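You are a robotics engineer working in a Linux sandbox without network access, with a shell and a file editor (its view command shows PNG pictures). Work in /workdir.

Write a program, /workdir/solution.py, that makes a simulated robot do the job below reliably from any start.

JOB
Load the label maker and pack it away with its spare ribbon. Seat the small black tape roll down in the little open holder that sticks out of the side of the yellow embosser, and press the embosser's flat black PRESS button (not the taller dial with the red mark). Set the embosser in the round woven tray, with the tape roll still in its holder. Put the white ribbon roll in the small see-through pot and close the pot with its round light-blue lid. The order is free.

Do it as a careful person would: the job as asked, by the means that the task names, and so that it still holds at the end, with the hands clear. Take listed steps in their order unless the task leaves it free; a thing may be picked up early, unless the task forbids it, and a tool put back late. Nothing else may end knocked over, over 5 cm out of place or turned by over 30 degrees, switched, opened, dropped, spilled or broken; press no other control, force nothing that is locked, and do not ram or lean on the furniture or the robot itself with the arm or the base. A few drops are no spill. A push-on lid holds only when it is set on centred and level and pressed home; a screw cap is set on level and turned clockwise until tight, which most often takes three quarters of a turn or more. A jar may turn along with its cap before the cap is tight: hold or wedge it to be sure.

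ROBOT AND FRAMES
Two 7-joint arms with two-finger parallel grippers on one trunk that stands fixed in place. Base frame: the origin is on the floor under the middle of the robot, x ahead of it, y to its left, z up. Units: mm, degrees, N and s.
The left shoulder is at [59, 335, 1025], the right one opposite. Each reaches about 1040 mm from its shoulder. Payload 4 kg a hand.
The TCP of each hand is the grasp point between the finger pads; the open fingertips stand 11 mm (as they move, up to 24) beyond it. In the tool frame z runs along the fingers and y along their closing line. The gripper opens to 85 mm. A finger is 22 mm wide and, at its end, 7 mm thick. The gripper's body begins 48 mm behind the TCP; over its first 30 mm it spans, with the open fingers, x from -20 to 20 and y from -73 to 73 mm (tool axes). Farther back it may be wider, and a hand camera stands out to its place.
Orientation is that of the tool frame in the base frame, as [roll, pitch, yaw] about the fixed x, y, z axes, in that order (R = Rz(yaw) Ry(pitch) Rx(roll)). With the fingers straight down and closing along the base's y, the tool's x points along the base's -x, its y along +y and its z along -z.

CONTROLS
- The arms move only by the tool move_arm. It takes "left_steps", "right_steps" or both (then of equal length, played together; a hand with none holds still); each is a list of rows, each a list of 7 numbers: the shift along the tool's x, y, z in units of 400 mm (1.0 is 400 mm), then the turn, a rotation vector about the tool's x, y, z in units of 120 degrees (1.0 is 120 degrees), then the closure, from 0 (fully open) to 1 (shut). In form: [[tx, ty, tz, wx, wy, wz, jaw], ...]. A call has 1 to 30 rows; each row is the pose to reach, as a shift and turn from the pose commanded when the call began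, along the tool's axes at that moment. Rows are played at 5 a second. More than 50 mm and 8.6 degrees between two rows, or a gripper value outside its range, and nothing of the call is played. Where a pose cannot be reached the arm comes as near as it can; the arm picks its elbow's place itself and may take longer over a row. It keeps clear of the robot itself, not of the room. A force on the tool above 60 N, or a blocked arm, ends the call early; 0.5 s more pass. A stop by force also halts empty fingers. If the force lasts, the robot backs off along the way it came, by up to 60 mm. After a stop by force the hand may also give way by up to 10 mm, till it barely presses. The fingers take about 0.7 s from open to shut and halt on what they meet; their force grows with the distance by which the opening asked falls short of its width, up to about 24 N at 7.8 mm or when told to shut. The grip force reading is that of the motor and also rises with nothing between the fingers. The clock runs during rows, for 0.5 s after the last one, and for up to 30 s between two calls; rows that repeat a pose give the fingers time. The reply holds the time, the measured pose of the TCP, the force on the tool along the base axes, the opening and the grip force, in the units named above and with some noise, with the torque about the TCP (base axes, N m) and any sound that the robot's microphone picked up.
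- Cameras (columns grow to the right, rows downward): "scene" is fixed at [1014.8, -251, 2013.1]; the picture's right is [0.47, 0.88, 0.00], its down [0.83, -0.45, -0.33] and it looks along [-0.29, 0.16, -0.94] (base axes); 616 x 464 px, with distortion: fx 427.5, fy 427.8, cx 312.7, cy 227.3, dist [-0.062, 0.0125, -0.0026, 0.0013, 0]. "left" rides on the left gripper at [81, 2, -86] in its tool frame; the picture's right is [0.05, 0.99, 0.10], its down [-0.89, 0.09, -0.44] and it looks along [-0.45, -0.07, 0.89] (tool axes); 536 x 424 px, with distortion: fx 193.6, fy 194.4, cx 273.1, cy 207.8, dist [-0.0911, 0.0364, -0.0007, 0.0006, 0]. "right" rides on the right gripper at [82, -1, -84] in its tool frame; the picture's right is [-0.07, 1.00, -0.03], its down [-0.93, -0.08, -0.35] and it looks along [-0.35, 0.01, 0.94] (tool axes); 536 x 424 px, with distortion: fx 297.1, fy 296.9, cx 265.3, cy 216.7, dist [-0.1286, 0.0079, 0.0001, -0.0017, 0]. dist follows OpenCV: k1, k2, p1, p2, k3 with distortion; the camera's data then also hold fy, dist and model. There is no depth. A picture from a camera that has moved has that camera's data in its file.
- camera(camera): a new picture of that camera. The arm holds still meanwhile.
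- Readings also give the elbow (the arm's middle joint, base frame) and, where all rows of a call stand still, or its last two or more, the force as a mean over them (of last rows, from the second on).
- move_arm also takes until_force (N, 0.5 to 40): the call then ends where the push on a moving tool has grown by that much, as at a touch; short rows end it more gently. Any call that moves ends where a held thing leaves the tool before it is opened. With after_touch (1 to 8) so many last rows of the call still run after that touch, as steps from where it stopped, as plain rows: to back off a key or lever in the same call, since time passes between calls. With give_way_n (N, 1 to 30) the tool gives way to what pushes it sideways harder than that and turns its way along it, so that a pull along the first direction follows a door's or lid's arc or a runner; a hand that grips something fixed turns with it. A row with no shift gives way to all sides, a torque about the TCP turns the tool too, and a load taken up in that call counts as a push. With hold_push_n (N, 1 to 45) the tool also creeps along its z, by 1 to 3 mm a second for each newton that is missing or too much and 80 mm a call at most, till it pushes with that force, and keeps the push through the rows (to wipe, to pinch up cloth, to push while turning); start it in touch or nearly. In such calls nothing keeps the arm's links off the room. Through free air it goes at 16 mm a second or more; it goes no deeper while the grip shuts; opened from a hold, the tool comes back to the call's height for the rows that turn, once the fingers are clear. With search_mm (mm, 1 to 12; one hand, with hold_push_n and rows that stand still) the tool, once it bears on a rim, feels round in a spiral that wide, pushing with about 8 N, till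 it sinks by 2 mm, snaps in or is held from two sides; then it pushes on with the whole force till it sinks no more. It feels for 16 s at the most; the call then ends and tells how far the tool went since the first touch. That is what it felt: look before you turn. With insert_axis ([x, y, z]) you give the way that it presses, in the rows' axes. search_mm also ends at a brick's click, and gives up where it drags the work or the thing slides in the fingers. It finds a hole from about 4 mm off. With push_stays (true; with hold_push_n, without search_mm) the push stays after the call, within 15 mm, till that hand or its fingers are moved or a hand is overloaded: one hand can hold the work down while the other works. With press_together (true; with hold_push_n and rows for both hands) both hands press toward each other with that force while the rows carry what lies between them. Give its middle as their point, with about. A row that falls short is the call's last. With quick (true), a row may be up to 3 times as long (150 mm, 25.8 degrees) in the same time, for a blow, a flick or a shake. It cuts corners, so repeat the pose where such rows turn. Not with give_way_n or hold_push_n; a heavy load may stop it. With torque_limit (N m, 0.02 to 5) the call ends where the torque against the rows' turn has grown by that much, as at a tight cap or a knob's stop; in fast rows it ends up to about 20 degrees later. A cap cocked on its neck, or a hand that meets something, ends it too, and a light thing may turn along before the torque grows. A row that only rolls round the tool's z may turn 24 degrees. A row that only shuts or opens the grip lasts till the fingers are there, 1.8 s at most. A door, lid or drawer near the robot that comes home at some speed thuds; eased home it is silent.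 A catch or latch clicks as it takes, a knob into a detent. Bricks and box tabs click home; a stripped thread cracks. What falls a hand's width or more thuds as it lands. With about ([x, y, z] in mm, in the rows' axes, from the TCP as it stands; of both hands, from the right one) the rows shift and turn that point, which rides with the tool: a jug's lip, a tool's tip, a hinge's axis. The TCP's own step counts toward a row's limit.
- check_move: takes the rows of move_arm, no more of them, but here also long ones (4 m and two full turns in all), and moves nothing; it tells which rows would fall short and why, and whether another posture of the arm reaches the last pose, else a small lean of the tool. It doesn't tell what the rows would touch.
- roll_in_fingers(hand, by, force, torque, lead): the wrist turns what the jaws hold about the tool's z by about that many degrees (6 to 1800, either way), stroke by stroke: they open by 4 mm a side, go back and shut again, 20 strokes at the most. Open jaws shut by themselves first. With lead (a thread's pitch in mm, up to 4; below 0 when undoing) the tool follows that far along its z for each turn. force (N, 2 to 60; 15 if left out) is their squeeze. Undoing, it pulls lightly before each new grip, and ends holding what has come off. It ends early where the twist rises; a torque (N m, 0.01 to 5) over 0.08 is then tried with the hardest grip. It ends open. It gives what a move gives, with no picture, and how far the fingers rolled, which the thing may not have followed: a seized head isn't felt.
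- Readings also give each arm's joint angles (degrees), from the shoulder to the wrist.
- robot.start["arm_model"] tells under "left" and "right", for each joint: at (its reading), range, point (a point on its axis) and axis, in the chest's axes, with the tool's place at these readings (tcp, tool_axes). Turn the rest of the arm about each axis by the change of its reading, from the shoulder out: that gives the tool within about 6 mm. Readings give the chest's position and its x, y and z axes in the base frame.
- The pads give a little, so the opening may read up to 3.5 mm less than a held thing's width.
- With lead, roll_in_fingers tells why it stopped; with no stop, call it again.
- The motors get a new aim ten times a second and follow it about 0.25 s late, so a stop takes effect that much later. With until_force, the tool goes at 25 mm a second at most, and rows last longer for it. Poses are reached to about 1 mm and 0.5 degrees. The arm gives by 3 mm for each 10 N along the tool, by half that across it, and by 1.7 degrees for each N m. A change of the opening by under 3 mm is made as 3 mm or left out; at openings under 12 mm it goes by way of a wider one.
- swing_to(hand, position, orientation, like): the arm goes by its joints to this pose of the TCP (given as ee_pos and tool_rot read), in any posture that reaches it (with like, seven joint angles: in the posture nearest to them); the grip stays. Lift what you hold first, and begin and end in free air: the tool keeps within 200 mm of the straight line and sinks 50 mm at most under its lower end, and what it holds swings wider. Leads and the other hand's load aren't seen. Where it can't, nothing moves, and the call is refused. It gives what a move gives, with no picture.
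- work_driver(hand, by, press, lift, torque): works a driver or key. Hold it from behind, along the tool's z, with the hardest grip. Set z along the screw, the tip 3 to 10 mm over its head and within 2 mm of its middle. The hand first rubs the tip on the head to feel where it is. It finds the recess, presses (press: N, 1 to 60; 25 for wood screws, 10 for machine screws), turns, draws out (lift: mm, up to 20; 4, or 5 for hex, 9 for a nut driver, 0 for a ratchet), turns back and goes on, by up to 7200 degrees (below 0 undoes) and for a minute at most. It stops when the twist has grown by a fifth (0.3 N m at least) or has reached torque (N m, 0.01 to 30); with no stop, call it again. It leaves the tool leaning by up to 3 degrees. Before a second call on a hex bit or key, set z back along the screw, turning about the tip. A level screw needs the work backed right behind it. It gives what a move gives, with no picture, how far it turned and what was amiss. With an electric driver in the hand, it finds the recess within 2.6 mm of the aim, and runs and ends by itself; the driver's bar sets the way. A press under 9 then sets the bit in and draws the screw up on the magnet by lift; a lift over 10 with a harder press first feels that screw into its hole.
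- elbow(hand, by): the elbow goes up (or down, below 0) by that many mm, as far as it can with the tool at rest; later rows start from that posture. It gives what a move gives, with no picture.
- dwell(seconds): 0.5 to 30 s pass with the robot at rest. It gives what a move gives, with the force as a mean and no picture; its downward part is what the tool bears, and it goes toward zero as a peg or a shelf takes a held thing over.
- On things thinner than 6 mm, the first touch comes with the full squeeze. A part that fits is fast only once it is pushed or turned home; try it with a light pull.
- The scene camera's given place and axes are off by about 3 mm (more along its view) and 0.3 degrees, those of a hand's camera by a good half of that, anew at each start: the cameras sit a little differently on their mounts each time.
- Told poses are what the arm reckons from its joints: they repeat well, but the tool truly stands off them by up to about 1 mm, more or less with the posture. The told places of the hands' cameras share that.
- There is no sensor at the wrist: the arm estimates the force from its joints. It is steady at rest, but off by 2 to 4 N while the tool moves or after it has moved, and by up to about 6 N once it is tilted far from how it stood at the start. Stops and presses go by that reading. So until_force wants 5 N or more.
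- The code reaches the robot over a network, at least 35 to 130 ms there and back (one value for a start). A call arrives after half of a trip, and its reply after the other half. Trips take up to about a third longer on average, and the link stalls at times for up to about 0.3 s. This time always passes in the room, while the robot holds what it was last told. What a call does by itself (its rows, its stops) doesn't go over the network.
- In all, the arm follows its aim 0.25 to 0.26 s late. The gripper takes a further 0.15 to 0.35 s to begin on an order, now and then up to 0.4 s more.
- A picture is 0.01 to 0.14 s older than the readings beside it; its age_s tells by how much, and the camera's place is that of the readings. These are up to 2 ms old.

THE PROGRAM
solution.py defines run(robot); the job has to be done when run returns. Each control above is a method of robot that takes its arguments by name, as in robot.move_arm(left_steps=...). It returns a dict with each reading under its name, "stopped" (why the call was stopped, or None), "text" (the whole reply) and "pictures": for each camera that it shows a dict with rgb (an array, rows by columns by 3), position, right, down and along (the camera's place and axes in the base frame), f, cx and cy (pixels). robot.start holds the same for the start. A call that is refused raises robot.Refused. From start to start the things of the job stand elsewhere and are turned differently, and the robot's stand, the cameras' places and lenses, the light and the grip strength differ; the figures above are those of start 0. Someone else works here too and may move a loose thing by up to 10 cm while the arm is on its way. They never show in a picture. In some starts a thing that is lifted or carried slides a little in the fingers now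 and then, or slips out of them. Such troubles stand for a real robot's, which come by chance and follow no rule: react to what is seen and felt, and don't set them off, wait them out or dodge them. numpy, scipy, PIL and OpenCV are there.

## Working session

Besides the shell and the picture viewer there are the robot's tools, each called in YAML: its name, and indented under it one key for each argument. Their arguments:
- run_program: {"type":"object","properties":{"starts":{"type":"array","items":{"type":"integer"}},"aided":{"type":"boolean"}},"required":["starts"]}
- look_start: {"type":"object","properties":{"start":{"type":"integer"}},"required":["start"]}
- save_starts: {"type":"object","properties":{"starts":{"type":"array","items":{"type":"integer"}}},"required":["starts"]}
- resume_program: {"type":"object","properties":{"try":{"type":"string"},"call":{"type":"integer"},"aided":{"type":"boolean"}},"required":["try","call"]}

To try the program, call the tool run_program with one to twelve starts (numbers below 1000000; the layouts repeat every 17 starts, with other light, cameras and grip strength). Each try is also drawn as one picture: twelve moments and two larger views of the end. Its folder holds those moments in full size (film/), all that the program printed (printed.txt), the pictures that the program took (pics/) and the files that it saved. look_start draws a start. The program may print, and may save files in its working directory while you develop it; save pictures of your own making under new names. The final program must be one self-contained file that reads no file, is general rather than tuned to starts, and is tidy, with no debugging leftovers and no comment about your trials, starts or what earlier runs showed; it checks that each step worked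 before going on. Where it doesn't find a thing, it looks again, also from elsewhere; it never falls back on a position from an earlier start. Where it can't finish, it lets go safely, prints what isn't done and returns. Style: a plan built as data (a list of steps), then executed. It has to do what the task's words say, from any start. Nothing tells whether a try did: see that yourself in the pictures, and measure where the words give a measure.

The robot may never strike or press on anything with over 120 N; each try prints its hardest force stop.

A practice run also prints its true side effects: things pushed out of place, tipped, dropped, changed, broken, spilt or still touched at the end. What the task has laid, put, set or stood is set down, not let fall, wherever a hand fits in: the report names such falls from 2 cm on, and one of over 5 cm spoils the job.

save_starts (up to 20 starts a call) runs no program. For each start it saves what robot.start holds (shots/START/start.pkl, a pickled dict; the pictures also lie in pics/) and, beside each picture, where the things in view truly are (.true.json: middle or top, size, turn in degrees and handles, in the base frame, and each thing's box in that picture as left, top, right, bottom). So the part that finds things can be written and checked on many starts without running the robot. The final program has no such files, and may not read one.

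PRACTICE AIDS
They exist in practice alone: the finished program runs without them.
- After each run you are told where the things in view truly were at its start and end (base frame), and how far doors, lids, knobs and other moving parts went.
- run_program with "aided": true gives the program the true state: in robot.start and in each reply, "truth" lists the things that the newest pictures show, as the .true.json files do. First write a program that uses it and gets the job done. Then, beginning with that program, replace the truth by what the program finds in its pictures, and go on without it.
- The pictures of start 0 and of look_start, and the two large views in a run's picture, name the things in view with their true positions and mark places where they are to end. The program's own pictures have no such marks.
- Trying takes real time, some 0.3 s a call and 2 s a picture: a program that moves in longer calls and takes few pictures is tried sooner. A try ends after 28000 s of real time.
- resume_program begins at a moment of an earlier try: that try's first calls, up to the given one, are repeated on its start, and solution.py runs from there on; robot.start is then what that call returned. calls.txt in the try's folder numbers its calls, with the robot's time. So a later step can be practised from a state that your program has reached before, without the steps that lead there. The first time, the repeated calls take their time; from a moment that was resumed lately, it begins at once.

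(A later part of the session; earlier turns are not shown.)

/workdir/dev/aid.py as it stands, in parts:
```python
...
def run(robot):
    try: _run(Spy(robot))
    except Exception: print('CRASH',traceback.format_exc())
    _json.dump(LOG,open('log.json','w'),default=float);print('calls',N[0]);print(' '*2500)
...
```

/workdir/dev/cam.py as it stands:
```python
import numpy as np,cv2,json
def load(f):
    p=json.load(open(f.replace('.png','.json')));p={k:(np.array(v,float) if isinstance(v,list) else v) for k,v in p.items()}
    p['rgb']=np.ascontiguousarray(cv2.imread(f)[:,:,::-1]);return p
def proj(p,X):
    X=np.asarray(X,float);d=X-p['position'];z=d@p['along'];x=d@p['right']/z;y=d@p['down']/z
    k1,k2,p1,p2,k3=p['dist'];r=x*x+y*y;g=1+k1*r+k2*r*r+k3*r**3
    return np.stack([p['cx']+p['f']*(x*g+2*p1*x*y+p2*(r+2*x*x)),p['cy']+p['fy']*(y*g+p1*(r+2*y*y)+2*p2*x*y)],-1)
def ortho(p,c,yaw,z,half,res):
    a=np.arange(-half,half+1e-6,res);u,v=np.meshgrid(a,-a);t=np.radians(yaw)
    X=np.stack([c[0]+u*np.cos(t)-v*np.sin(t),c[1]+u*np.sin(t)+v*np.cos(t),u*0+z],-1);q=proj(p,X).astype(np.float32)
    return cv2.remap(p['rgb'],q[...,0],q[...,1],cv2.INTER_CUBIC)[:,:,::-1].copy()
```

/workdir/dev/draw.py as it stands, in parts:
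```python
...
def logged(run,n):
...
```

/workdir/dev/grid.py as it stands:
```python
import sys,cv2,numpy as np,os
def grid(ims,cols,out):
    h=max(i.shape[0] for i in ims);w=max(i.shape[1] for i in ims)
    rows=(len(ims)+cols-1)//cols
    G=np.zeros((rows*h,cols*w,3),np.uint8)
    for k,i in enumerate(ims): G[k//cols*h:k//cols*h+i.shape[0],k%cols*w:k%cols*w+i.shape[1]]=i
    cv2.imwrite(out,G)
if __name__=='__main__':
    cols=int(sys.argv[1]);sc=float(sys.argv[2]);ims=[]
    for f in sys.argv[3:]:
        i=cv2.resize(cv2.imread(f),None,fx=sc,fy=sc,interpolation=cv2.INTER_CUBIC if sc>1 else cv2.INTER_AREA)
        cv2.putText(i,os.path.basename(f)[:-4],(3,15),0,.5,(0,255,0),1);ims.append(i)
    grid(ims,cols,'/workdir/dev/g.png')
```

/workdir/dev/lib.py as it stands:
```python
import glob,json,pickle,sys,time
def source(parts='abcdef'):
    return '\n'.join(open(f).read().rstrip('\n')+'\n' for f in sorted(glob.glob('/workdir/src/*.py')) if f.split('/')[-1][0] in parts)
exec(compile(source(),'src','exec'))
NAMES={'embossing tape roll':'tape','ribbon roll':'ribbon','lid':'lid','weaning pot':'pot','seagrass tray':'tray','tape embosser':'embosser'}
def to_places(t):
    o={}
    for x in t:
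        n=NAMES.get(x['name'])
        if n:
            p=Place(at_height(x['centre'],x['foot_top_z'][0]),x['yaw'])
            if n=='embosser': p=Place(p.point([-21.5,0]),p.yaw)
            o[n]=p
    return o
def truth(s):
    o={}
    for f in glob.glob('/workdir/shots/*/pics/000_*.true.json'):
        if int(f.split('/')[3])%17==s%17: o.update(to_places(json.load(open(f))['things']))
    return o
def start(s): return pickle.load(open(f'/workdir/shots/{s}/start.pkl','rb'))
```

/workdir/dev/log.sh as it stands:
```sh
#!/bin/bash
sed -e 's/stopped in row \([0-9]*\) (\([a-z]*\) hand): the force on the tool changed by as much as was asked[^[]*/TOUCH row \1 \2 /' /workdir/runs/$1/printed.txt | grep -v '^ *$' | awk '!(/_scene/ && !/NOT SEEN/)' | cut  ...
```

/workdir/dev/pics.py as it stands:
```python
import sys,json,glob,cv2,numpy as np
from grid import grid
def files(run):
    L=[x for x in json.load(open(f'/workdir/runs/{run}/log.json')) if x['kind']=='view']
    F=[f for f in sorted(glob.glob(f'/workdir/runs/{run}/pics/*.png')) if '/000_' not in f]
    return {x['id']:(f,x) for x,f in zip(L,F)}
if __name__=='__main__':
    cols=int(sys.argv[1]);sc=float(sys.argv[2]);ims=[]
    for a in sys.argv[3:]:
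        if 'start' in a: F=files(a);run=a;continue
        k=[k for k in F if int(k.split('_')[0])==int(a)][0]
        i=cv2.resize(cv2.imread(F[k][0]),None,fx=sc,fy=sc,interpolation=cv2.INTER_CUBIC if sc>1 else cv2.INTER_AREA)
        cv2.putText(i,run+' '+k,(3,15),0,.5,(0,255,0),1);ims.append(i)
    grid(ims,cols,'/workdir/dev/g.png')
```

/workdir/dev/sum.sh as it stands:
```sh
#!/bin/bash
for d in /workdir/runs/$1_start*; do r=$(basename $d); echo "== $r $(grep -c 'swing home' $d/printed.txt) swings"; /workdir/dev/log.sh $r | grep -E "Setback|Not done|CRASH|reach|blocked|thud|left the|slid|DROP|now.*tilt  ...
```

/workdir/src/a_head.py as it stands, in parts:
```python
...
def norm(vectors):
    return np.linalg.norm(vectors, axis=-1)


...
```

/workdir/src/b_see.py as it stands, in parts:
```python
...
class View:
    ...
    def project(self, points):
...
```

run_program:
  starts: [103,104,105,106,107,108,109,110,111,112,113,114]
  aided: false

```text
start 103: the program ran to its end; ended at 235 s after 128 calls; force stops 0; side effects: none; picture: runs/042_start103/film.png
truly, at the start (base frame, mm): embossing tape roll middle [664.0, -14.0, 905.0], turned -80.0 degrees; tape embosser tape bay top [848.0, 5.0, 908.0], turned -5.0 degrees; tape embosser press button middle [784.0, 35.0, 948.0], slid to -0.0 (shut 0.0, open 3.0); tape embosser middle [802.0, -11.0, 922.0], turned -5.0 degrees; seagrass tray middle [774.0, -291.0, 923.0], turned -3.0 degrees; ribbon roll middle [605.0, -9.0, 909.0], turned -93.0 degrees; weaning pot middle [609.0, 341.0, 923.0], turned -18.0 degrees; lid middle [643.0, 180.0, 904.0], turned -111.0 degrees; tape embosser size wheel middle [777.0, -44.0, 955.0], turned to 0.0 degrees (shut 0.0, open 180.0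); stain brush middle [716.0, 386.0, 916.0], turned 40.0 degrees
truly, at the end (base frame, mm): embossing tape roll middle [812.0, -265.0, 921.0], turned -78.0 degrees; tape embosser tape bay top [813.0, -264.0, 914.0], turned 9.0 degrees; tape embosser press button middle [744.0, -250.0, 954.0], slid to -0.0 (shut 0.0, open 3.0); tape embosser middle [772.0, -291.0, 928.0], turned 9.0 degrees; seagrass tray middle [774.0, -291.0, 923.0], turned -3.0 degrees; weaning pot middle [609.0, 341.0, 923.0], turned -15.0 degrees; lid middle [609.0, 341.0, 945.0], turned -6.0 degrees; stained shirt middle [709.0, 595.0, 912.0], turned -91.0 degrees; stain brush middle [716.0, 386.0, 916.0], turned 40.0 degrees; tape embosser size wheel middle [756.0, -329.0, 961.0], turned to 0.0 degrees (shut 0.0, open 180.0)
truly, parts that move: tape embosser press button slides from 0 (shut) to 3 (open) mm: -0 at the start, -0 to 3 on the way, -0 at the end; tape embosser size wheel turns from 0 (shut) to 180 (open) degrees: 0 at the start, 0 to 0 on the way, 0 at the end; sorting island whites bin turns from 0 (shut) to 38 (open) degrees: -0 at the start, -0 to -0 on the way, -0 at the end; sorting island darks bin turns from 0 (shut) to 38 (open) degrees: -0 at the start, -0 to -0 on the way, -0 at the end; sorting island colours bin turns from 0 (shut) to 38 (open) degrees: -0 at the start, -0 to -0 on the way, -0 at the end

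start 104: the program ran to its end; ended at 207 s after 120 calls; force stops 0; side effects: none; picture: runs/042_start104/film.png
truly, at the start (base frame, mm): embossing tape roll middle [621.0, -11.0, 913.0], turned 77.0 degrees; tape embosser tape bay top [754.0, -113.0, 916.0], turned -97.0 degrees; tape embosser press button middle [787.0, -51.0, 955.0], slid to -0.0 (shut 0.0, open 3.0); tape embosser middle [740.0, -66.0, 929.0], turned -97.0 degrees; seagrass tray middle [720.0, -344.0, 931.0], turned 151.0 degrees; ribbon roll middle [568.0, 2.0, 917.0], turned -82.0 degrees; weaning pot middle [706.0, 107.0, 931.0], turned -123.0 degrees; lid middle [604.0, 169.0, 912.0], turned -109.0 degrees; tape embosser size wheel middle [708.0, -40.0, 963.0], turned to 0.0 degrees (shut 0.0, open 180.0); stain brush middle [662.0, 361.0, 924.0], turned 35.0 degrees
truly, at the end (base frame, mm): embossing tape roll middle [706.0, -404.0, 929.0], turned 135.0 degrees; tape embosser tape bay top [708.0, -405.0, 922.0], turned -101.0 degrees; tape embosser press button middle [745.0, -345.0, 961.0], slid to -0.0 (shut 0.0, open 3.0); tape embosser middle [697.0, -358.0, 935.0], turned -101.0 degrees; seagrass tray middle [721.0, -344.0, 931.0], turned 151.0 degrees; weaning pot middle [705.0, 106.0, 931.0], turned -124.0 degrees; stained shirt middle [688.0, 559.0, 919.0], turned -92.0 degrees; stain brush middle [662.0, 361.0, 924.0], turned 35.0 degrees; tape embosser size wheel middle [667.0, -330.0, 969.0], turned to 0.0 degrees (shut 0.0, open 180.0)
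truly, parts that move: tape embosser press button slides from 0 (shut) to 3 (open) mm: -0 at the start, -0 to 3 on the way, -0 at the end; tape embosser size wheel turns from 0 (shut) to 180 (open) degrees: 0 at the start, 0 to 0 on the way, 0 at the end; sorting island colours bin turns from 0 (shut) to 38 (open) degrees: -0 at the start, -0 to -0 on the way, -0 at the end

start 105: the program ran to its end; ended at 240 s after 136 calls; force stops 0; side effects: none; picture: runs/042_start105/film.png
truly, at the start (base frame, mm): embossing tape roll middle [698.0, 234.0, 907.0], turned -159.0 degrees; tape embosser tape bay top [837.0, 57.0, 910.0], turned -82.0 degrees; tape embosser press button middle [853.0, 126.0, 950.0], slid to -0.0 (shut 0.0, open 3.0); tape embosser middle [811.0, 99.0, 924.0], turned -82.0 degrees; seagrass tray middle [780.0, -171.0, 925.0], turned 110.0 degrees; ribbon roll middle [579.0, 203.0, 911.0], turned 120.0 degrees; weaning pot middle [715.0, 361.0, 925.0], turned -7.0 degrees
truly, at the end (base frame, mm): embossing tape roll middle [767.0, -237.0, 923.0], turned -119.0 degrees; tape embosser tape bay top [769.0, -235.0, 916.0], turned -100.0 degrees; tape embosser press button middle [805.0, -174.0, 956.0], slid to -0.0 (shut 0.0, open 3.0); tape embosser middle [757.0, -188.0, 930.0], turned -100.0 degrees; seagrass tray middle [780.0, -171.0, 925.0], turned 110.0 degrees; weaning pot middle [716.0, 360.0, 925.0], turned -4.0 degrees; stain brush middle [599.0, 497.0, 918.0], turned 60.0 degrees; stained shirt middle [654.0, 672.0, 914.0], turned -84.0 degrees; lid middle [716.0, 360.0, 947.0], turned 24.0 degrees; worn sock middle [832.0, 526.0, 904.0], its own corners [[791.0, 607.0, 904.0], [800.0, 447.0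, 904.0], [869.0, 446.0, 904.0], [860.0, 607.0, 904.0]], 100% lying open
truly, parts that move: tape embosser press button slides from 0 (shut) to 3 (open) mm: -0 at the start, -0 to 2.7 on the way, -0 at the end; tape embosser size wheel turns from 0 (shut) to 180 (open) degrees: 0 at the start, 0 to 0 on the way, 0 at the end; sorting island colours bin turns from 0 (shut) to 38 (open) degrees: -0 at the start, -0 to -0 on the way, -0 at the end; sorting island darks bin turns from 0 (shut) to 38 (open) degrees: -0 at the start, -0 to -0 on the way, -0 at the end; sorting island whites bin turns from 0 (shut) to 38 (open) degrees: -0 at the start, -0 to -0 on the way, -0 at the end

start 106: the program ran to its end; ended at 229 s after 134 calls; force stops 0; side effects: none; picture: runs/042_start106/film.png
truly, at the start (base frame, mm): embossing tape roll middle [588.0, -125.0, 906.0], turned 180.0 degrees; tape embosser tape bay top [812.0, -107.0, 909.0], turned -89.0 degrees; tape embosser press button middle [836.0, -41.0, 949.0], slid to -0.0 (shut 0.0, open 3.0); tape embosser middle [791.0, -63.0, 923.0], turned -89.0 degrees; seagrass tray middle [733.0, -300.0, 924.0], turned -94.0 degrees; ribbon roll middle [618.0, 145.0, 910.0], turned 138.0 degrees; weaning pot middle [718.0, 97.0, 924.0], turned 19.0 degrees; tape embosser size wheel middle [756.0, -42.0, 956.0], turned to 0.0 degrees (shut 0.0, open 180.0); lid middle [645.0, 271.0, 905.0], turned -48.0 degrees
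truly, at the end (base frame, mm): embossing tape roll middle [720.0, -361.0, 922.0], turned -90.0 degrees; tape embosser tape bay top [720.0, -361.0, 915.0], turned -101.0 degrees; tape embosser press button middle [757.0, -301.0, 955.0], slid to -0.0 (shut 0.0, open 3.0); tape embosser middle [709.0, -313.0, 929.0], turned -101.0 degrees; seagrass tray middle [733.0, -300.0, 924.0], turned -94.0 degrees; stain brush middle [610.0, 397.0, 917.0], turned 20.0 degrees; stained shirt middle [637.0, 602.0, 913.0], turned -85.0 degrees; tape embosser size wheel middle [678.0, -286.0, 962.0], turned to 0.0 degrees (shut 0.0, open 180.0); worn sock middle [809.0, 471.0, 903.0], its own corners [[771.0, 553.0, 903.0], [774.0, 393.0, 903.0], [843.0, 390.0, 903.0], [840.0, 550.0, 903.0]], 100% lying open
truly, parts that move: tape embosser press button slides from 0 (shut) to 3 (open) mm: -0 at the start, -0 to 3 on the way, -0 at the end; tape embosser size wheel turns from 0 (shut) to 180 (open) degrees: 0 at the start, 0 to 0 on the way, 0 at the end; sorting island colours bin turns from 0 (shut) to 38 (open) degrees: -0 at the start, -0 to -0 on the way, -0 at the end; sorting island darks bin turns from 0 (shut) to 38 (open) degrees: -0 at the start, -0 to -0 on the way, -0 at the end

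start 107: the program ran to its end; ended at 289 s after 160 calls; force stops 0; side effects: none; picture: runs/042_start107/film.png
truly, at the start (base frame, mm): embossing tape roll middle [643.0, 202.0, 912.0], turned 101.0 degrees; tape embosser tape bay top [729.0, 125.0, 915.0], turned 100.0 degrees; tape embosser press button middle [717.0, 55.0, 954.0], slid to -0.0 (shut 0.0, open 3.0); tape embosser middle [757.0, 84.0, 928.0], turned 100.0 degrees; seagrass tray middle [731.0, -263.0, 930.0], turned -120.0 degrees; ribbon roll middle [619.0, 110.0, 916.0], turned 141.0 degrees; weaning pot middle [737.0, 233.0, 929.0], turned -17.0 degrees; lid middle [644.0, 377.0, 911.0], turned -127.0 degrees
truly, at the end (base frame, mm): embossing tape roll middle [685.0, -204.0, 928.0], turned -97.0 degrees; tape embosser tape bay top [685.0, -206.0, 921.0], turned 99.0 degrees; tape embosser press button middle [671.0, -275.0, 960.0], slid to -0.0 (shut 0.0, open 3.0); tape embosser middle [712.0, -246.0, 934.0], turned 99.0 degrees; seagrass tray middle [731.0, -263.0, 930.0], turned -120.0 degrees; stained shirt middle [713.0, 633.0, 918.0], turned -86.0 degrees; stain brush middle [733.0, 439.0, 923.0], turned -23.0 degrees; tape embosser size wheel middle [750.0, -262.0, 968.0], turned to 0.0 degrees (shut 0.0, open 180.0); lid middle [737.0, 231.0, 952.0], turned -140.0 degrees
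truly, parts that move: tape embosser press button slides from 0 (shut) to 3 (open) mm: -0 at the start, -0 to 3 on the way, -0 at the end; tape embosser size wheel turns from 0 (shut) to 180 (open) degrees: 0 at the start, 0 to 0 on the way, 0 at the end; sorting island colours bin turns from 0 (shut) to 38 (open) degrees: -0 at the start, -0 to -0 on the way, -0 at the end

start 108: the program ran to its end; ended at 228 s after 132 calls; force stops 0; side effects: none; picture: runs/042_start108/film.png
truly, at the start (base frame, mm): embossing tape roll middle [539.0, 76.0, 912.0], turned 148.0 degrees; tape embosser tape bay top [716.0, 61.0, 915.0], turned 88.0 degrees; tape embosser press button middle [689.0, -4.0, 955.0], slid to -0.0 (shut 0.0, open 3.0); tape embosser middle [735.0, 16.0, 929.0], turned 88.0 degrees; seagrass tray middle [713.0, -256.0, 930.0], turned -104.0 degrees; ribbon roll middle [575.0, 163.0, 916.0], turned 97.0 degrees; weaning pot middle [719.0, 277.0, 930.0], turned 4.0 degrees; lid middle [568.0, 251.0, 911.0], turned -98.0 degrees
truly, at the end (base frame, mm): embossing tape roll middle [678.0, -189.0, 928.0], turned 67.0 degrees; tape embosser tape bay top [679.0, -192.0, 921.0], turned 90.0 degrees; tape embosser press button middle [654.0, -258.0, 961.0], slid to -0.0 (shut 0.0, open 3.0); tape embosser middle [699.0, -236.0, 935.0], turned 90.0 degrees; seagrass tray middle [713.0, -255.0, 930.0], turned -103.0 degrees; stained shirt middle [612.0, 559.0, 919.0], turned -96.0 degrees; stain brush middle [647.0, 382.0, 923.0], turned 17.0 degrees; lid middle [718.0, 278.0, 953.0], turned -174.0 degrees; worn sock middle [783.0, 596.0, 910.0], its own corners [[754.0, 681.0, 909.0], [740.0, 522.0, 909.0], [808.0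, 511.0, 909.0], [822.0, 671.0, 909.0]], 100% lying open; worn sock middle [790.0, 406.0, 910.0], its own corners [[753.0, 489.0, 909.0], [753.0, 328.0, 909.0], [822.0, 324.0, 909.0], [822.0, 485.0, 909.0]], 100% lying open; tape embosser size wheel middle [734.0, -258.0, 968.0], turned to 0.0 degrees (shut 0.0, open 180.0)
truly, parts that move: tape embosser press button slides from 0 (shut) to 3 (open) mm: -0 at the start, -0 to 3 on the way, -0 at the end; sorting island whites bin turns from 0 (shut) to 38 (open) degrees: -0 at the start, -0 to -0 on the way, -0 at the end; tape embosser size wheel turns from 0 (shut) to 180 (open) degrees: 0 at the start, 0 to 0 on the way, 0 at the end; sorting island darks bin turns from 0 (shut) to 38 (open) degrees: -0 at the start, -0 to -0 on the way, -0 at the end; sorting island colours bin turns from 0 (shut) to 38 (open) degrees: -0 at the start, -0 to -0 on the way, -0 at the end

start 109: the program ran to its end; ended at 234 s after 130 calls; force stops 0; side effects: none; picture: runs/042_start109/film.png
truly, at the start (base frame, mm): embossing tape roll middle [662.0, 65.0, 907.0], turned -22.0 degrees; tape embosser tape bay top [760.0, 49.0, 910.0], turned 100.0 degrees; tape embosser press button middle [747.0, -21.0, 949.0], slid to -0.0 (shut 0.0, open 3.0); tape embosser middle [787.0, 9.0, 923.0], turned 100.0 degrees; seagrass tray middle [733.0, -245.0, 925.0], turned 97.0 degrees; ribbon roll middle [623.0, 18.0, 911.0], turned -117.0 degrees; weaning pot middle [642.0, 200.0, 924.0], turned -85.0 degrees; lid middle [605.0, 332.0, 905.0], turned -88.0 degrees; stain brush middle [696.0, 424.0, 918.0], turned -45.0 degrees
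truly, at the end (base frame, mm): embossing tape roll middle [674.0, -203.0, 923.0], turned -114.0 degrees; tape embosser tape bay top [674.0, -204.0, 916.0], turned 99.0 degrees; tape embosser press button middle [659.0, -273.0, 955.0], slid to -0.0 (shut 0.0, open 3.0); tape embosser middle [700.0, -245.0, 929.0], turned 99.0 degrees; seagrass tray middle [718.0, -262.0, 925.0], turned 98.0 degrees; stained shirt middle [652.0, 619.0, 913.0], turned -80.0 degrees; stain brush middle [696.0, 424.0, 918.0], turned -45.0 degrees; lid middle [641.0, 202.0, 947.0], turned 169.0 degrees; tape embosser size wheel middle [738.0, -261.0, 963.0], turned to 0.0 degrees (shut 0.0, open 180.0)
truly, parts that move: tape embosser press button slides from 0 (shut) to 3 (open) mm: -0 at the start, -0 to 3 on the way, -0 at the end; sorting island whites bin turns from 0 (shut) to 38 (open) degrees: -0 at the start, -0 to -0 on the way, -0 at the end; tape embosser size wheel turns from 0 (shut) to 180 (open) degrees: 0 at the start, 0 to 0 on the way, 0 at the end; sorting island darks bin turns from 0 (shut) to 38 (open) degrees: -0 at the start, -0 to -0 on the way, -0 at the end; sorting island colours bin turns from 0 (shut) to 38 (open) degrees: -0 at the start, -0 to -0 on the way, -0 at the end

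start 110: the program ran to its end; ended at 251 s after 143 calls; force stops 0; side effects: none; picture: runs/042_start110/film.png
truly, at the start (base frame, mm): embossing tape roll middle [606.0, -128.0, 915.0], turned -47.0 degrees; tape embosser tape bay top [773.0, -149.0, 918.0], turned -28.0 degrees; tape embosser press button middle [726.0, -96.0, 957.0], slid to -0.0 (shut 0.0, open 3.0); tape embosser middle [724.0, -146.0, 931.0], turned -28.0 degrees; seagrass tray middle [698.0, -408.0, 933.0], turned -82.0 degrees; ribbon roll middle [569.0, -187.0, 919.0], turned 113.0 degrees; weaning pot middle [715.0, 219.0, 933.0], turned -127.0 degrees; lid middle [615.0, 121.0, 914.0], turned -123.0 degrees; stain brush middle [576.0, 295.0, 926.0], turned -2.0 degrees; tape embosser size wheel middle [689.0, -167.0, 965.0], turned to 0.0 degrees (shut 0.0, open 180.0)
truly, at the end (base frame, mm): embossing tape roll middle [761.0, -433.0, 931.0], turned -69.0 degrees; tape embosser tape bay top [761.0, -432.0, 924.0], turned -21.0 degrees; tape embosser press button middle [708.0, -385.0, 963.0], slid to -0.0 (shut 0.0, open 3.0); tape embosser middle [712.0, -435.0, 937.0], turned -21.0 degrees; seagrass tray middle [698.0, -409.0, 933.0], turned -82.0 degrees; stained shirt middle [642.0, 535.0, 921.0], turned -86.0 degrees; tape embosser size wheel middle [680.0, -460.0, 971.0], turned to 0.0 degrees (shut 0.0, open 180.0); stain brush middle [576.0, 295.0, 926.0], turned -2.0 degrees; worn sock middle [813.0, 530.0, 912.0], its own corners [[788.0, 617.0, 912.0], [765.0, 458.0, 912.0], [833.0, 444.0, 912.0], [856.0, 603.0, 912.0]], 100% lying open; lid middle [713.0, 219.0, 955.0], turned -141.0 degrees
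truly, parts that move: tape embosser press button slides from 0 (shut) to 3 (open) mm: -0 at the start, -0 to 3 on the way, -0 at the end; tape embosser size wheel turns from 0 (shut) to 180 (open) degrees: 0 at the start, 0 to 0 on the way, 0 at the end; sorting island colours bin turns from 0 (shut) to 38 (open) degrees: -0 at the start, -0 to -0 on the way, -0 at the end; sorting island darks bin turns from 0 (shut) to 38 (open) degrees: -0 at the start, -0 to -0 on the way, -0 at the end

start 111: the program ran to its end; ended at 231 s after 134 calls; force stops 0; side effects: none; picture: runs/042_start111/film.png
truly, at the start (base frame, mm): embossing tape roll middle [657.0, 25.0, 899.0], turned 41.0 degrees; tape embosser tape bay top [779.0, -160.0, 902.0], turned -103.0 degrees; tape embosser press button middle [818.0, -101.0, 941.0], slid to -0.0 (shut 0.0, open 3.0); tape embosser middle [769.0, -112.0, 915.0], turned -103.0 degrees; seagrass tray middle [732.0, -369.0, 917.0], turned -119.0 degrees; ribbon roll middle [656.0, -78.0, 903.0], turned 171.0 degrees; weaning pot middle [792.0, 140.0, 917.0], turned -165.0 degrees; tape embosser size wheel middle [740.0, -83.0, 949.0], turned to 0.0 degrees (shut 0.0, open 180.0)
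truly, at the end (base frame, mm): embossing tape roll middle [712.0, -457.0, 915.0], turned 90.0 degrees; tape embosser tape bay top [711.0, -457.0, 908.0], turned -102.0 degrees; tape embosser press button middle [749.0, -397.0, 947.0], slid to -0.0 (shut 0.0, open 3.0); tape embosser middle [701.0, -409.0, 921.0], turned -102.0 degrees; seagrass tray middle [731.0, -368.0, 917.0], turned -119.0 degrees; weaning pot middle [790.0, 141.0, 917.0], turned -165.0 degrees; tape embosser size wheel middle [671.0, -381.0, 955.0], turned to 0.0 degrees (shut 0.0, open 180.0); stained shirt middle [773.0, 512.0, 905.0], turned -94.0 degrees; stain brush middle [777.0, 315.0, 910.0], turned -58.0 degrees
truly, parts that move: tape embosser press button slides from 0 (shut) to 3 (open) mm: -0 at the start, -0 to 3 on the way, -0 at the end; tape embosser size wheel turns from 0 (shut) to 180 (open) degrees: 0 at the start, 0 to 0 on the way, 0 at the end; sorting island whites bin turns from 0 (shut) to 38 (open) degrees: -0 at the start, -0 to -0 on the way, -0 at the end; sorting island colours bin turns from 0 (shut) to 38 (open) degrees: -0 at the start, -0 to -0 on the way, -0 at the end

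start 112: the program ran to its end; ended at 238 s after 137 calls; force stops 0; side effects: none; picture: runs/042_start112/film.png
truly, at the start (base frame, mm): embossing tape roll middle [592.0, 98.0, 906.0], turned -38.0 degrees; tape embosser tape bay top [815.0, 42.0, 909.0], turned -88.0 degrees; tape embosser press button middle [838.0, 109.0, 948.0], slid to -0.0 (shut 0.0, open 3.0); tape embosser middle [794.0, 86.0, 922.0], turned -88.0 degrees; seagrass tray middle [779.0, -288.0, 924.0], turned -80.0 degrees; ribbon roll middle [611.0, 27.0, 910.0], turned -44.0 degrees; weaning pot middle [636.0, 221.0, 924.0], turned 23.0 degrees; lid middle [593.0, 344.0, 905.0], turned -51.0 degrees; stain brush middle [670.0, 427.0, 917.0], turned 18.0 degrees
truly, at the end (base frame, mm): embossing tape roll middle [760.0, -351.0, 922.0], turned -22.0 degrees; tape embosser tape bay top [760.0, -351.0, 915.0], turned -110.0 degrees; tape embosser press button middle [806.0, -297.0, 954.0], slid to -0.0 (shut 0.0, open 3.0); tape embosser middle [756.0, -302.0, 928.0], turned -110.0 degrees; seagrass tray middle [779.0, -288.0, 924.0], turned -80.0 degrees; weaning pot middle [637.0, 222.0, 924.0], turned 22.0 degrees; stained shirt middle [643.0, 598.0, 912.0], turned -83.0 degrees; stain brush middle [670.0, 427.0, 917.0], turned 18.0 degrees; lid middle [637.0, 222.0, 946.0], turned -133.0 degrees; tape embosser size wheel middle [731.0, -270.0, 962.0], turned to 0.0 degrees (shut 0.0, open 180.0); worn sock middle [804.0, 644.0, 903.0], its own corners [[770.0, 727.0, 903.0], [766.0, 566.0, 903.0], [835.0, 561.0, 903.0], [838.0, 721.0, 903.0]], 100% lying open; worn sock middle [824.0, 455.0, 903.0], its own corners [[782.0, 535.0, 903.0], [792.0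, 374.0, 903.0], [861.0, 375.0, 903.0], [850.0, 535.0, 903.0]], 100% lying open
truly, parts that move: tape embosser press button slides from 0 (shut) to 3 (open) mm: -0 at the start, -0 to 3 on the way, -0 at the end; tape embosser size wheel turns from 0 (shut) to 180 (open) degrees: 0 at the start, 0 to 0 on the way, 0 at the end; sorting island whites bin turns from 0 (shut) to 38 (open) degrees: -0 at the start, -0 to -0 on the way, -0 at the end; sorting island darks bin turns from 0 (shut) to 38 (open) degrees: -0 at the start, -0 to -0 on the way, -0 at the end; sorting island colours bin turns from 0 (shut) to 38 (open) degrees: -0 at the start, -0 to -0 on the way, -0 at the end

start 113: the program ran to its end; ended at 237 s after 135 calls; force stops 0; side effects: none; picture: runs/042_start113/film.png
truly, at the start (base frame, mm): embossing tape roll middle [793.0, 2.0, 900.0], turned 180.0 degrees; tape embosser tape bay top [825.0, -153.0, 903.0], turned -95.0 degrees; tape embosser press button middle [857.0, -90.0, 942.0], slid to -0.0 (shut 0.0, open 3.0); tape embosser middle [810.0, -107.0, 916.0], turned -95.0 degrees; seagrass tray middle [776.0, -356.0, 918.0], turned -82.0 degrees; ribbon roll middle [655.0, 107.0, 904.0], turned -134.0 degrees; weaning pot middle [763.0, 115.0, 917.0], turned -65.0 degrees; lid middle [634.0, 181.0, 899.0], turned -68.0 degrees; tape embosser size wheel middle [777.0, -82.0, 950.0], turned to 0.0 degrees (shut 0.0, open 180.0)
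truly, at the end (base frame, mm): embossing tape roll middle [764.0, -417.0, 916.0], turned -132.0 degrees; tape embosser tape bay top [764.0, -415.0, 909.0], turned -100.0 degrees; tape embosser press button middle [801.0, -354.0, 948.0], slid to -0.0 (shut 0.0, open 3.0); tape embosser middle [753.0, -367.0, 922.0], turned -100.0 degrees; seagrass tray middle [776.0, -356.0, 918.0], turned -82.0 degrees; weaning pot middle [766.0, 113.0, 917.0], turned -61.0 degrees; stained shirt middle [714.0, 536.0, 906.0], turned -96.0 degrees; tape embosser size wheel middle [722.0, -340.0, 956.0], turned to 0.0 degrees (shut 0.0, open 180.0); stain brush middle [732.0, 377.0, 911.0], turned 17.0 degrees
truly, parts that move: tape embosser press button slides from 0 (shut) to 3 (open) mm: -0 at the start, -0 to 3 on the way, -0 at the end; tape embosser size wheel turns from 0 (shut) to 180 (open) degrees: 0 at the start, 0 to 0 on the way, 0 at the end; sorting island whites bin turns from 0 (shut) to 38 (open) degrees: -0 at the start, -0 to -0 on the way, -0 at the end; sorting island darks bin turns from 0 (shut) to 38 (open) degrees: -0 at the start, -0 to -0 on the way, -0 at the end; sorting island colours bin turns from 0 (shut) to 38 (open) degrees: -0 at the start, -0 to -0 on the way, -0 at the end

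start 114: the program ran to its end; ended at 294 s after 158 calls; force stops 0; side effects: none; picture: runs/042_start114/film.png
truly, at the start (base frame, mm): embossing tape roll middle [640.0, -191.0, 909.0], turned 125.0 degrees; tape embosser tape bay top [767.0, -92.0, 912.0], turned -174.0 degrees; tape embosser press button middle [835.0, -110.0, 951.0], slid to -0.0 (shut 0.0, open 3.0); tape embosser middle [809.0, -68.0, 925.0], turned -174.0 degrees; seagrass tray middle [756.0, -421.0, 927.0], turned -85.0 degrees; ribbon roll middle [657.0, 30.0, 913.0], turned -54.0 degrees; weaning pot middle [795.0, 117.0, 926.0], turned 47.0 degrees; lid middle [652.0, 161.0, 908.0], turned -68.0 degrees
truly, at the end (base frame, mm): embossing tape roll middle [719.0, -344.0, 925.0], turned 23.0 degrees; tape embosser tape bay top [718.0, -346.0, 918.0], turned 79.0 degrees; tape embosser press button middle [680.0, -405.0, 957.0], slid to -0.0 (shut 0.0, open 3.0); tape embosser middle [729.0, -393.0, 931.0], turned 79.0 degrees; seagrass tray middle [756.0, -421.0, 927.0], turned -85.0 degrees; weaning pot middle [794.0, 118.0, 926.0], turned 43.0 degrees; stained shirt middle [737.0, 494.0, 915.0], turned -92.0 degrees; tape embosser size wheel middle [759.0, -421.0, 965.0], turned to 0.0 degrees (shut 0.0, open 180.0); stain brush middle [717.0, 297.0, 920.0], turned 54.0 degrees
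truly, parts that move: tape embosser press button slides from 0 (shut) to 3 (open) mm: -0 at the start, -0 to 3 on the way, -0 at the end; tape embosser size wheel turns from 0 (shut) to 180 (open) degrees: 0 at the start, 0 to 0 on the way, 0 at the end; sorting island colours bin turns from 0 (shut) to 38 (open) degrees: -0 at the start, -0 to -0 on the way, -0 at the end; sorting island darks bin turns from 0 (shut) to 38 (open) degrees: -0 at the start, -0 to -0 on the way, -0 at the end
```

```bash
cd /workdir && dev/sum.sh 042; grep -c "heard: snap" runs/042*/printed.txt; grep -h "heard" runs/042*/printed.txt | grep -v "click\|snap" | head
```

```text
== 042_start103 2 swings
Setback: the ribbon is not between the fingers
== 042_start104 2 swings
== 042_start105 2 swings
== 042_start106 2 swings
== 042_start107 2 swings
Setback: the embosser seems to have been moved
    #72 t148.8 stopped in row 15 (right hand): the held thing left the tool; the commanded pose is now the measured one ['heard: thud'] [([652.2, -50.9, 1030.6], [1.9, 1.0, 0.1], 0.0)]
Setback: stopped in row 15 (right hand): the held thing left the tool; the commanded pose is now the measured one
== 042_start108 2 swings
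== 042_start109 2 swings
== 042_start110 2 swings
    #82 t153.7 stopped in row 5 (left hand): the held thing left the tool; the commanded pose is now the measured one [] [([567.2, -184.9, 1033.8], [0.1, 2.1, -0.3], 0.0)]
Setback: the ribbon is not in the fingers
== 042_start111 2 swings
== 042_start112 2 swings
== 042_start113 2 swings
== 042_start114 2 swings
runs/042_start103/printed.txt:1
runs/042_start104/printed.txt:1
runs/042_start105/printed.txt:1
runs/042_start106/printed.txt:1
runs/042_start107/printed.txt:1
runs/042_start108/printed.txt:1
runs/042_start109/printed.txt:1
runs/042_start110/printed.txt:1
runs/042_start111/printed.txt:1
runs/042_start112/printed.txt:1
runs/042_start113/printed.txt:1
runs/042_start114/printed.txt:1
    #72 t148.8 stopped in row 15 (right hand): the held thing left the tool; the commanded pose is now the measured one ['heard: thud'] [([652.2, -50.9, 1030.6], [1.9, 1.0, 0.1], 0.0)]
```

```bash
cd /workdir && for d in runs/036_*; do echo "== $d $(grep -m1 'scene tray' $d/printed.txt | cut -c14-45) $(grep -m1 'scene pot' $d/printed.txt | cut -c14-42)"; grep -A1 "^DROP" $d/printed.txt | grep -v "^--" | paste - - | cut -c1-130; done
```

```text
== runs/036_start34  tray [ 718.9 -446.5  900. ] -0.  pot [810.4 263.5 900. ] -0.0
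DROP tape 3 13	      ~ tape now [ 646. -286.  904.] (was [ 639. -203.  904.]) tilt 0
DROP ribbon 8 11	      ~ ribbon now [717. 215. 902.] (was [641. -70. 904.]) tilt 31
== runs/036_start36  tray [ 719.1 -344.1  900. ] 0.0  pot [706.1 107.2 900. ] 0.0 
DROP tape 2 14	      ~ tape now [632. -76. 907.] (was [621. -11. 907.]) tilt 0
DROP ribbon 2 5	      ~ ribbon now [596.  53. 907.] (was [568.   2. 907.]) tilt 0
DROP lid 3 4	      ~ lid now [633. 134. 907.] (was [604. 169. 907.]) tilt 0
== runs/036_start37  tray [ 779.3 -167.   900. ] 0.0  pot [717.1 364.4 900. ] -0.0
DROP tape 0 17	      ~ tape now [708. 183. 901.] (was [698. 234. 901.]) tilt 0
DROP ribbon 5 6	      ~ ribbon now [664. 371. 901.] (was [579. 203. 901.]) tilt 0
DROP lid 11 21	      ~ lid now [682. 344. 890.] (was [640. 418. 901.]) tilt 58
== runs/036_start38  tray [ 728.9 -295.5  900. ] -0.  pot [718.  101.3 900. ] 0.0 
DROP tape 4 17	    059_right held lean 3 gap 0.0 drift [13.9 -5.3  0. ] offset [-13.3  -5.8 -29.9]
DROP ribbon 2 7	      ~ ribbon now [634. 137. 900.] (was [618. 145. 900.]) tilt 0
DROP lid 1 6	      ~ lid now [651. 240. 900.] (was [645. 271. 900.]) tilt 0
== runs/036_start39  tray [ 732.3 -256.9  900. ] 0.0  pot [736.8 239.4 900. ] 0.0 
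DROP tape 22 24	      ~ tape now [665. -84. 906.] (was [643. 202. 906.]) tilt 0
DROP ribbon 3 6	      ~ ribbon now [649. 186. 906.] (was [619. 110. 906.]) tilt 0
DROP lid 3 4	      ~ lid now [664. 284. 906.] (was [644. 377. 906.]) tilt 0
== runs/036_start40  tray [ 716.3 -253.8  900. ] 0.0  pot [721.9 283.8 900. ] -0.0
DROP tape 3 19	      ~ tape now [554.  43. 906.] (was [539.  76. 906.]) tilt 180
DROP ribbon 4 8	      ~ ribbon now [629. 249. 906.] (was [575. 163. 906.]) tilt 0
DROP lid 7 10	      ~ lid now [655. 315. 906.] (was [568. 251. 906.]) tilt 0
== runs/036_start44  tray [ 781.2 -294.8  900. ] 0.0  pot [639.8 216.8 900. ] 0.0 
DROP tape 8 16	      ~ tape now [ 716. -232.  951.] (was [690.  97. 900.]) tilt 0
DROP ribbon 3 8	      ~ ribbon now [607. 117. 900.] (was [611.  27. 900.]) tilt 0
DROP lid 4 16	      ~ lid now [589. 311. 900.] (was [593. 344. 900.]) tilt 0
== runs/036_start45  tray [ 780.1 -351.5  900. ] 0.0  pot [766.8 115.2 900. ] -0.0
DROP tape 5 15	      ~ tape now [ 761. -215.  942.] (was [793.   2. 894.]) tilt 0
DROP ribbon 0 4	      ~ ribbon now [666. 118. 894.] (was [655. 107. 894.]) tilt 0
DROP lid 1 3	      ~ lid now [658. 148. 894.] (was [634. 181. 894.]) tilt 0
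== runs/036_start47  tray [ 715.  -279.2  900. ] -0.  pot [753.  346.5 900. ] 0.0 
DROP tape 16 26	      ~ tape now [ 649. -118.  891.] (was [681. -57. 897.]) tilt 90
DROP ribbon 10 14	      ~ ribbon now [669. 248. 907.] (was [ 604. -110.  897.]) tilt 0
== runs/036_start48  tray [ 716.5 -264.8  900. ] 0.0  pot [715.  247.5 900. ] -0.0
DROP tape 6 18	      ~ tape now [612.  71. 897.] (was [568. 194. 899.]) tilt 90
DROP ribbon 9 11	      ~ ribbon now [647. 249. 899.] (was [ 602. -102.  899.]) tilt 0
DROP lid 5 15	      ~ lid now [644. 315. 899.] (was [592. 302. 899.]) tilt 0
== runs/036_start49  tray [ 780.1 -274.   900. ] 0.0  pot [633.6  48.2 900. ] 0.0 
DROP tape 16 17	      ~ tape now [ 719. -848.    7.] (was [728. 144. 907.]) tilt 180
DROP ribbon 3 6	      ~ ribbon now [605.  10. 903.] (was [627. -86. 907.]) tilt 90
== runs/036_start50  tray [ 733.9 -277.8  900. ] -0.  pot [655.1 155.9 900. ] 0.0 
DROP tape 1 13	      ~ tape now [654. -36. 905.] (was [636.  39. 905.]) tilt 0
DROP ribbon 3 5	      ~ ribbon now [658. 228. 905.] (was [668. 242. 905.]) tilt 0
DROP lid 2 17	      ~ lid now [668. 346. 905.] (was [670. 364. 905.]) tilt 0
```

```bash
cd /workdir && grep -n "stands_at tape\|tape NOT\|_right tape\|_left tape\|scene tape" runs/036_start40/printed.txt runs/036_start47/printed.txt runs/036_start48/printed.txt | cut -c1-150 | awk 'NR<60' | grep -v "NOT SEEN" ; grep "tape NOT" runs/036_start47/printed.txt | head -12;  grep "tape NOT" runs/036_start48/printed.txt | head -12; grep "ribbon NOT" runs/036_start49/printed.txt | head -12; grep -A14 "DROP lid" runs/036_start37/printed.txt | cut -c1-150
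```

```text
runs/036_start40/printed.txt:8:    003_scene tape [540.9  81.9 900. ] -0.0 like 1.50 err [ 1.9  5.9 -6. ] -0.0 tilt 0
runs/036_start40/printed.txt:21:    010_scene tape [540.   81.4 905.9] -0.0 like 1.50 err [ 1.   5.4 -0.1] -0.0 tilt 0
runs/036_start40/printed.txt:23:    012_left tape [539.7  76.2 905.9] 0.0 like 1.42 err [ 0.7  0.2 -0.1] 0.0 tilt 0
runs/036_start40/printed.txt:24:    014_left tape [538.9  75.8 905.9] 0.0 like 1.50 err [-0.1 -0.2 -0.1] 0.0 tilt 0
runs/036_start40/printed.txt:26:    017_right tape [538.5  77.7 905.9] -0.0 like 1.50 err [-0.5  1.7 -0.1] -0.0 tilt 0
runs/036_start40/printed.txt:27:    019_right tape [537.1  77.6 905.9] -0.0 like 1.50 err [-1.9  1.6 -0.1] -0.0 tilt 0
runs/036_start40/printed.txt:54:    050_right tape [536.8  78.1 905.9] -0.0 like 1.50 err [-2.2  2.1 -0.1] -0.0 tilt 0
runs/036_start40/printed.txt:56:    053_right stands_at tape [ 0.9 -0.2  0. ] 0.94
runs/036_start40/printed.txt:67:    062_scene tape [554.9  45.5 905.9] -0.0 like 0.91 err [ 0.9  2.5 -0.1] -0.0 tilt 180
runs/036_start40/printed.txt:70:    064_right tape [553.1  44.4 905.9] 0.0 like 1.50 err [-0.9  1.4 -0.1] 0.0 tilt 180
runs/036_start40/printed.txt:72:    067_right stands_at tape [0.5 0.2 0. ] 0.92
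runs/036_start40/printed.txt:83:    080_right tape [ 680.2 -191.2  920.9] -0.0 like 0.94 err [ 1.2  1.8 -1.1] -0.0 tilt 180
runs/036_start47/printed.txt:8:    003_scene tape [682.6 -55.4 900. ] -0.0 like 1.50 err [1.6 1.6 3. ] -0.0 tilt 0
runs/036_start47/printed.txt:21:    010_scene tape [682.2 -55.8 897. ] -0.0 like 1.50 err [ 1.2  1.2 -0. ] -0.0 tilt 0
runs/036_start47/printed.txt:57:    053_right tape [679.6 -55.6 897. ] 0.0 like 1.50 err [-1.4  1.4 -0. ] 0.0 tilt 0
runs/036_start47/printed.txt:59:    056_right stands_at tape [-0.1  0.   0. ] 0.97
runs/036_start48/printed.txt:8:    003_scene tape [573.5 192.8 900. ] 0.0 like 1.50 err [ 5.5 -1.2  1. ] 0.0 tilt 0
runs/036_start48/printed.txt:21:    010_scene tape [573.5 193.1 898.8] 0.0 like 1.50 err [ 5.5 -0.9 -0.2] 0.0 tilt 0
runs/036_start48/printed.txt:23:    012_left tape [570.4 194.3 898.8] 0.0 like 1.50 err [ 2.4  0.3 -0.2] 0.0 tilt 0
    065_scene tape NOT SEEN [ 649. -118.  891.]
    066_scene tape NOT SEEN [ 649. -118.  891.]
    068_left tape NOT SEEN [ 649. -118.  891.]
    070_left tape NOT SEEN [ 649. -118.  891.]
    072_left tape NOT SEEN [ 649. -118.  891.]
    074_left tape NOT SEEN [ 649. -118.  891.]
    076_left tape NOT SEEN [ 649. -118.  891.]
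    079_right tape NOT SEEN [ 649. -118.  891.]
    081_right tape NOT SEEN [ 649. -118.  891.]
    083_right tape NOT SEEN [ 649. -118.  891.]
    085_right tape NOT SEEN [ 649. -118.  891.]
    087_scene tape NOT SEEN [ 649. -118.  891.]
    062_scene tape NOT SEEN [612.  71. 897.]
    063_scene tape NOT SEEN [612.  71. 897.]
    065_left tape NOT SEEN [612.  71. 897.]
    067_left tape NOT SEEN [612.  71. 897.]
    069_left tape NOT SEEN [612.  71. 897.]
    071_left tape NOT SEEN [612.  71. 897.]
    073_left tape NOT SEEN [612.  71. 897.]
    076_right tape NOT SEEN [612.  71. 897.]
    078_right tape NOT SEEN [612.  71. 897.]
    080_right tape NOT SEEN [612.  71. 897.]
    082_right tape NOT SEEN [612.  71. 897.]
    084_scene tape NOT SEEN [612.  71. 897.]
    152_scene ribbon NOT SEEN [605.  10. 903.]
    153_scene ribbon NOT SEEN [605.  10. 903.]
    155_left ribbon NOT SEEN [605.  10. 903.]
    157_left ribbon NOT SEEN [605.  10. 903.]
    159_left ribbon NOT SEEN [605.  10. 903.]
    161_left ribbon NOT SEEN [605.  10. 903.]
    163_left ribbon NOT SEEN [605.  10. 903.]
    166_right ribbon NOT SEEN [605.  10. 903.]
    168_right ribbon NOT SEEN [605.  10. 903.]
    170_right ribbon NOT SEEN [605.  10. 903.]
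    172_right ribbon NOT SEEN [605.  10. 903.]
    174_scene ribbon NOT SEEN [605.  10. 903.]
DROP lid 11 21
      ~ lid now [682. 344. 890.] (was [640. 418. 901.]) tilt 58
    133_left held lean 3 gap 0.0 drift [ -5.7 -11.7   0. ] offset [  6.  -11.3 -18.3] true [-39.9  25.6 -98.5] tilt 58
Setback: the lid is not in the fingers
#135 t245.6 survey
    136_scene tray [ 779.4 -171.6  900.4] 0.0 like 1.18 err [-0.6 -0.6 -0.6] 0.0 tilt 0
    136_scene embosser [ 759.8 -161.1  905.7] -100.7 like 0.77 err [-1.   0.7 -1.3] -0.7 tilt 0
    136_scene lid NOT SEEN [682. 344. 890.]
    136_scene pot [718.5 359.4 900.4] -0.0 like 0.65 err [ 2.5 -1.6 -0.6] -0.0 tilt 0
#136 t245.6 pick_up lid
#136 t245.6 survey
    137_scene tray [ 779.4 -171.7  900.4] 0.0 like 1.18 err [-0.6 -0.7 -0.6] 0.0 tilt 0
    137_scene embosser [ 759.9 -161.2  905.7] -100.8 like 0.80 err [-0.9  0.7 -1.3] -0.8 tilt 0
    137_scene lid NOT SEEN [682. 344. 890.]
    137_scene pot [718.5 359.5 900.4] 0.0 like 0.65 err [ 2.5 -1.5 -0.6] 0.0 tilt 0
```

```bash
cd /workdir/dev && cat draw.py | head -40 && cat > crops.py <<'E'
import sys,cv2,numpy as np
from draw import logged
from grid import grid
def crop(run,n,name,mm=70,size=240):
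    v,t=logged(run,n);p=t[name];p=np.array(p.foot if hasattr(p,'foot') else p[:3])+[0,0,12]
    u=v.project(p);s=mm*v.picture['f']/np.linalg.norm(p-v.position)
    k=size/(2*s);M=np.array([[k,0,size/2-k*u[0]],[0,k,size/2-k*u[1]]])
    i=cv2.warpAffine(np.ascontiguousarray(v.picture['rgb'][...,::-1]),M,(size,size),flags=cv2.INTER_CUBIC)
    cv2.putText(i,f'{run[-7:]} {n}',(3,13),0,.45,(0,255,0),1);return i
if __name__=='__main__':
    R='036_start'
    grid([crop(R+'40',53,'tape',30),crop(R+'40',67,'tape',30),crop(R+'47',65,'tape'),crop(R+'47',79,'tape'),crop(R+'48',62,'tape'),
    crop(R+'48',73,'tape'),crop(R+'49',152,'ribbon'),crop(R+'49',155,'ribbon'),crop(R+'37',136,'lid'),crop(R+'37',139,'lid'),
    crop(R+'34',117,'ribbon'),crop(R+'34',119,'ribbon'),crop(R+'47',144,'ribbon'),crop(R+'47',147,'ribbon'),crop(R+'45',66,'tape')],5,'g.png')
E
python crops.py
```

```text
from lib import *
from cam import load
from grid import grid
def draw(v,n,p,size=460,tag='',layer=None):
    E=np.vstack(outline(n,p,v.position));off,clear,px=edge_offsets(v,E,2.5)
    a=v.project(E[:,:3]);b=v.project(E[:,:3]+off[:,None]*E[:,3:6])
    c=(a.min(0)+a.max(0))/2;half=np.ptp(a,axis=0).max()*.62+3;k=size/2/half
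    M=np.array([[k,0,size/2-k*c[0]],[0,k,size/2-k*c[1]]])
    src=np.ascontiguousarray(v.picture['rgb'][:,:,::-1]).astype(np.uint8)
    if layer is not None: src=np.repeat(np.clip(np.nan_to_num(v.layers[...,1:2])*300+40,0,255).astype(np.uint8),3,2)
    src[np.isnan(v.layers[...,0]),0]=90
    im=cv2.warpAffine(src,M,(size,size),flags=cv2.INTER_CUBIC)
    for x,y,cl in zip(a,b,clear):
        cv2.circle(im,tuple(np.rint(M@[*x,1]).astype(int)),1,(255,0,0),-1)
        if np.isfinite(cl): cv2.circle(im,tuple(np.rint(M@[*y,1]).astype(int)),2,(0,255,0) if cl>.6 else (0,0,255),-1)
    cv2.putText(im,tag,(3,15),0,.5,(0,255,0),1)
    return im
def mask(v,pos,axes,gap):
    points,tip=hand_points(gap),tip_length(gap)
    for side in (-1,1):
        for low,high in ((tip-31,tip),(tip-49,tip-29),(-70,tip-43)):
            v.hide(pos+points[(side*points[:,1]>=0)&(points[:,2]>=low)&(points[:,2]<=high)]@axes.T)
def hand_view(f,gap):
    s=int(f.split('start')[1].split('/')[0]);v=View(load(f'../runs/{f}.png'));h=f.split('_')[-1];st=start(s);v0=View(st['pictures'][h])
    A0=Rotation.from_euler('xyz',st[h+'_tool_rot'],degrees=True).as_matrix();A=v.axes@v0.axes.T@A0
    mask(v,v.position-A@A0.T@(v0.position-st[h+'_ee_pos']),A,gap);return v,truth(s)
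from pics import files
def logged(run,n):
    F=files(run);k=[k for k in F if int(k.split('_')[0])==n][0];f,x=F[k];h=k.split('_')[1]
    v=View(load(f));T={k:Place(np.array(p[:3]),p[3]) for k,p in x['true'].items()}
    if h in HANDS:
        v0=View(load(f'/workdir/runs/{run}/pics/000_{h}.png'));s=int(run.split('start')[1])
        if 'pose' in x: pos,A=np.array(x['pose'][0]),np.array(x['pose'][1])
        else:
            st=start(s);A0=Rotation.from_euler('xyz',st[h+'_tool_rot'],degrees=True).as_matrix();A=v.axes@v0.axes.T@A0
            pos=v.position-A@A0.T@(v0.position-st[h+'_ee_pos'])
        v.position+=x['shift']*v.axes[:,2];mask(v,pos,A,np.clip(x['gap'],0,85));v.pose=pos,A
    return v,T
```

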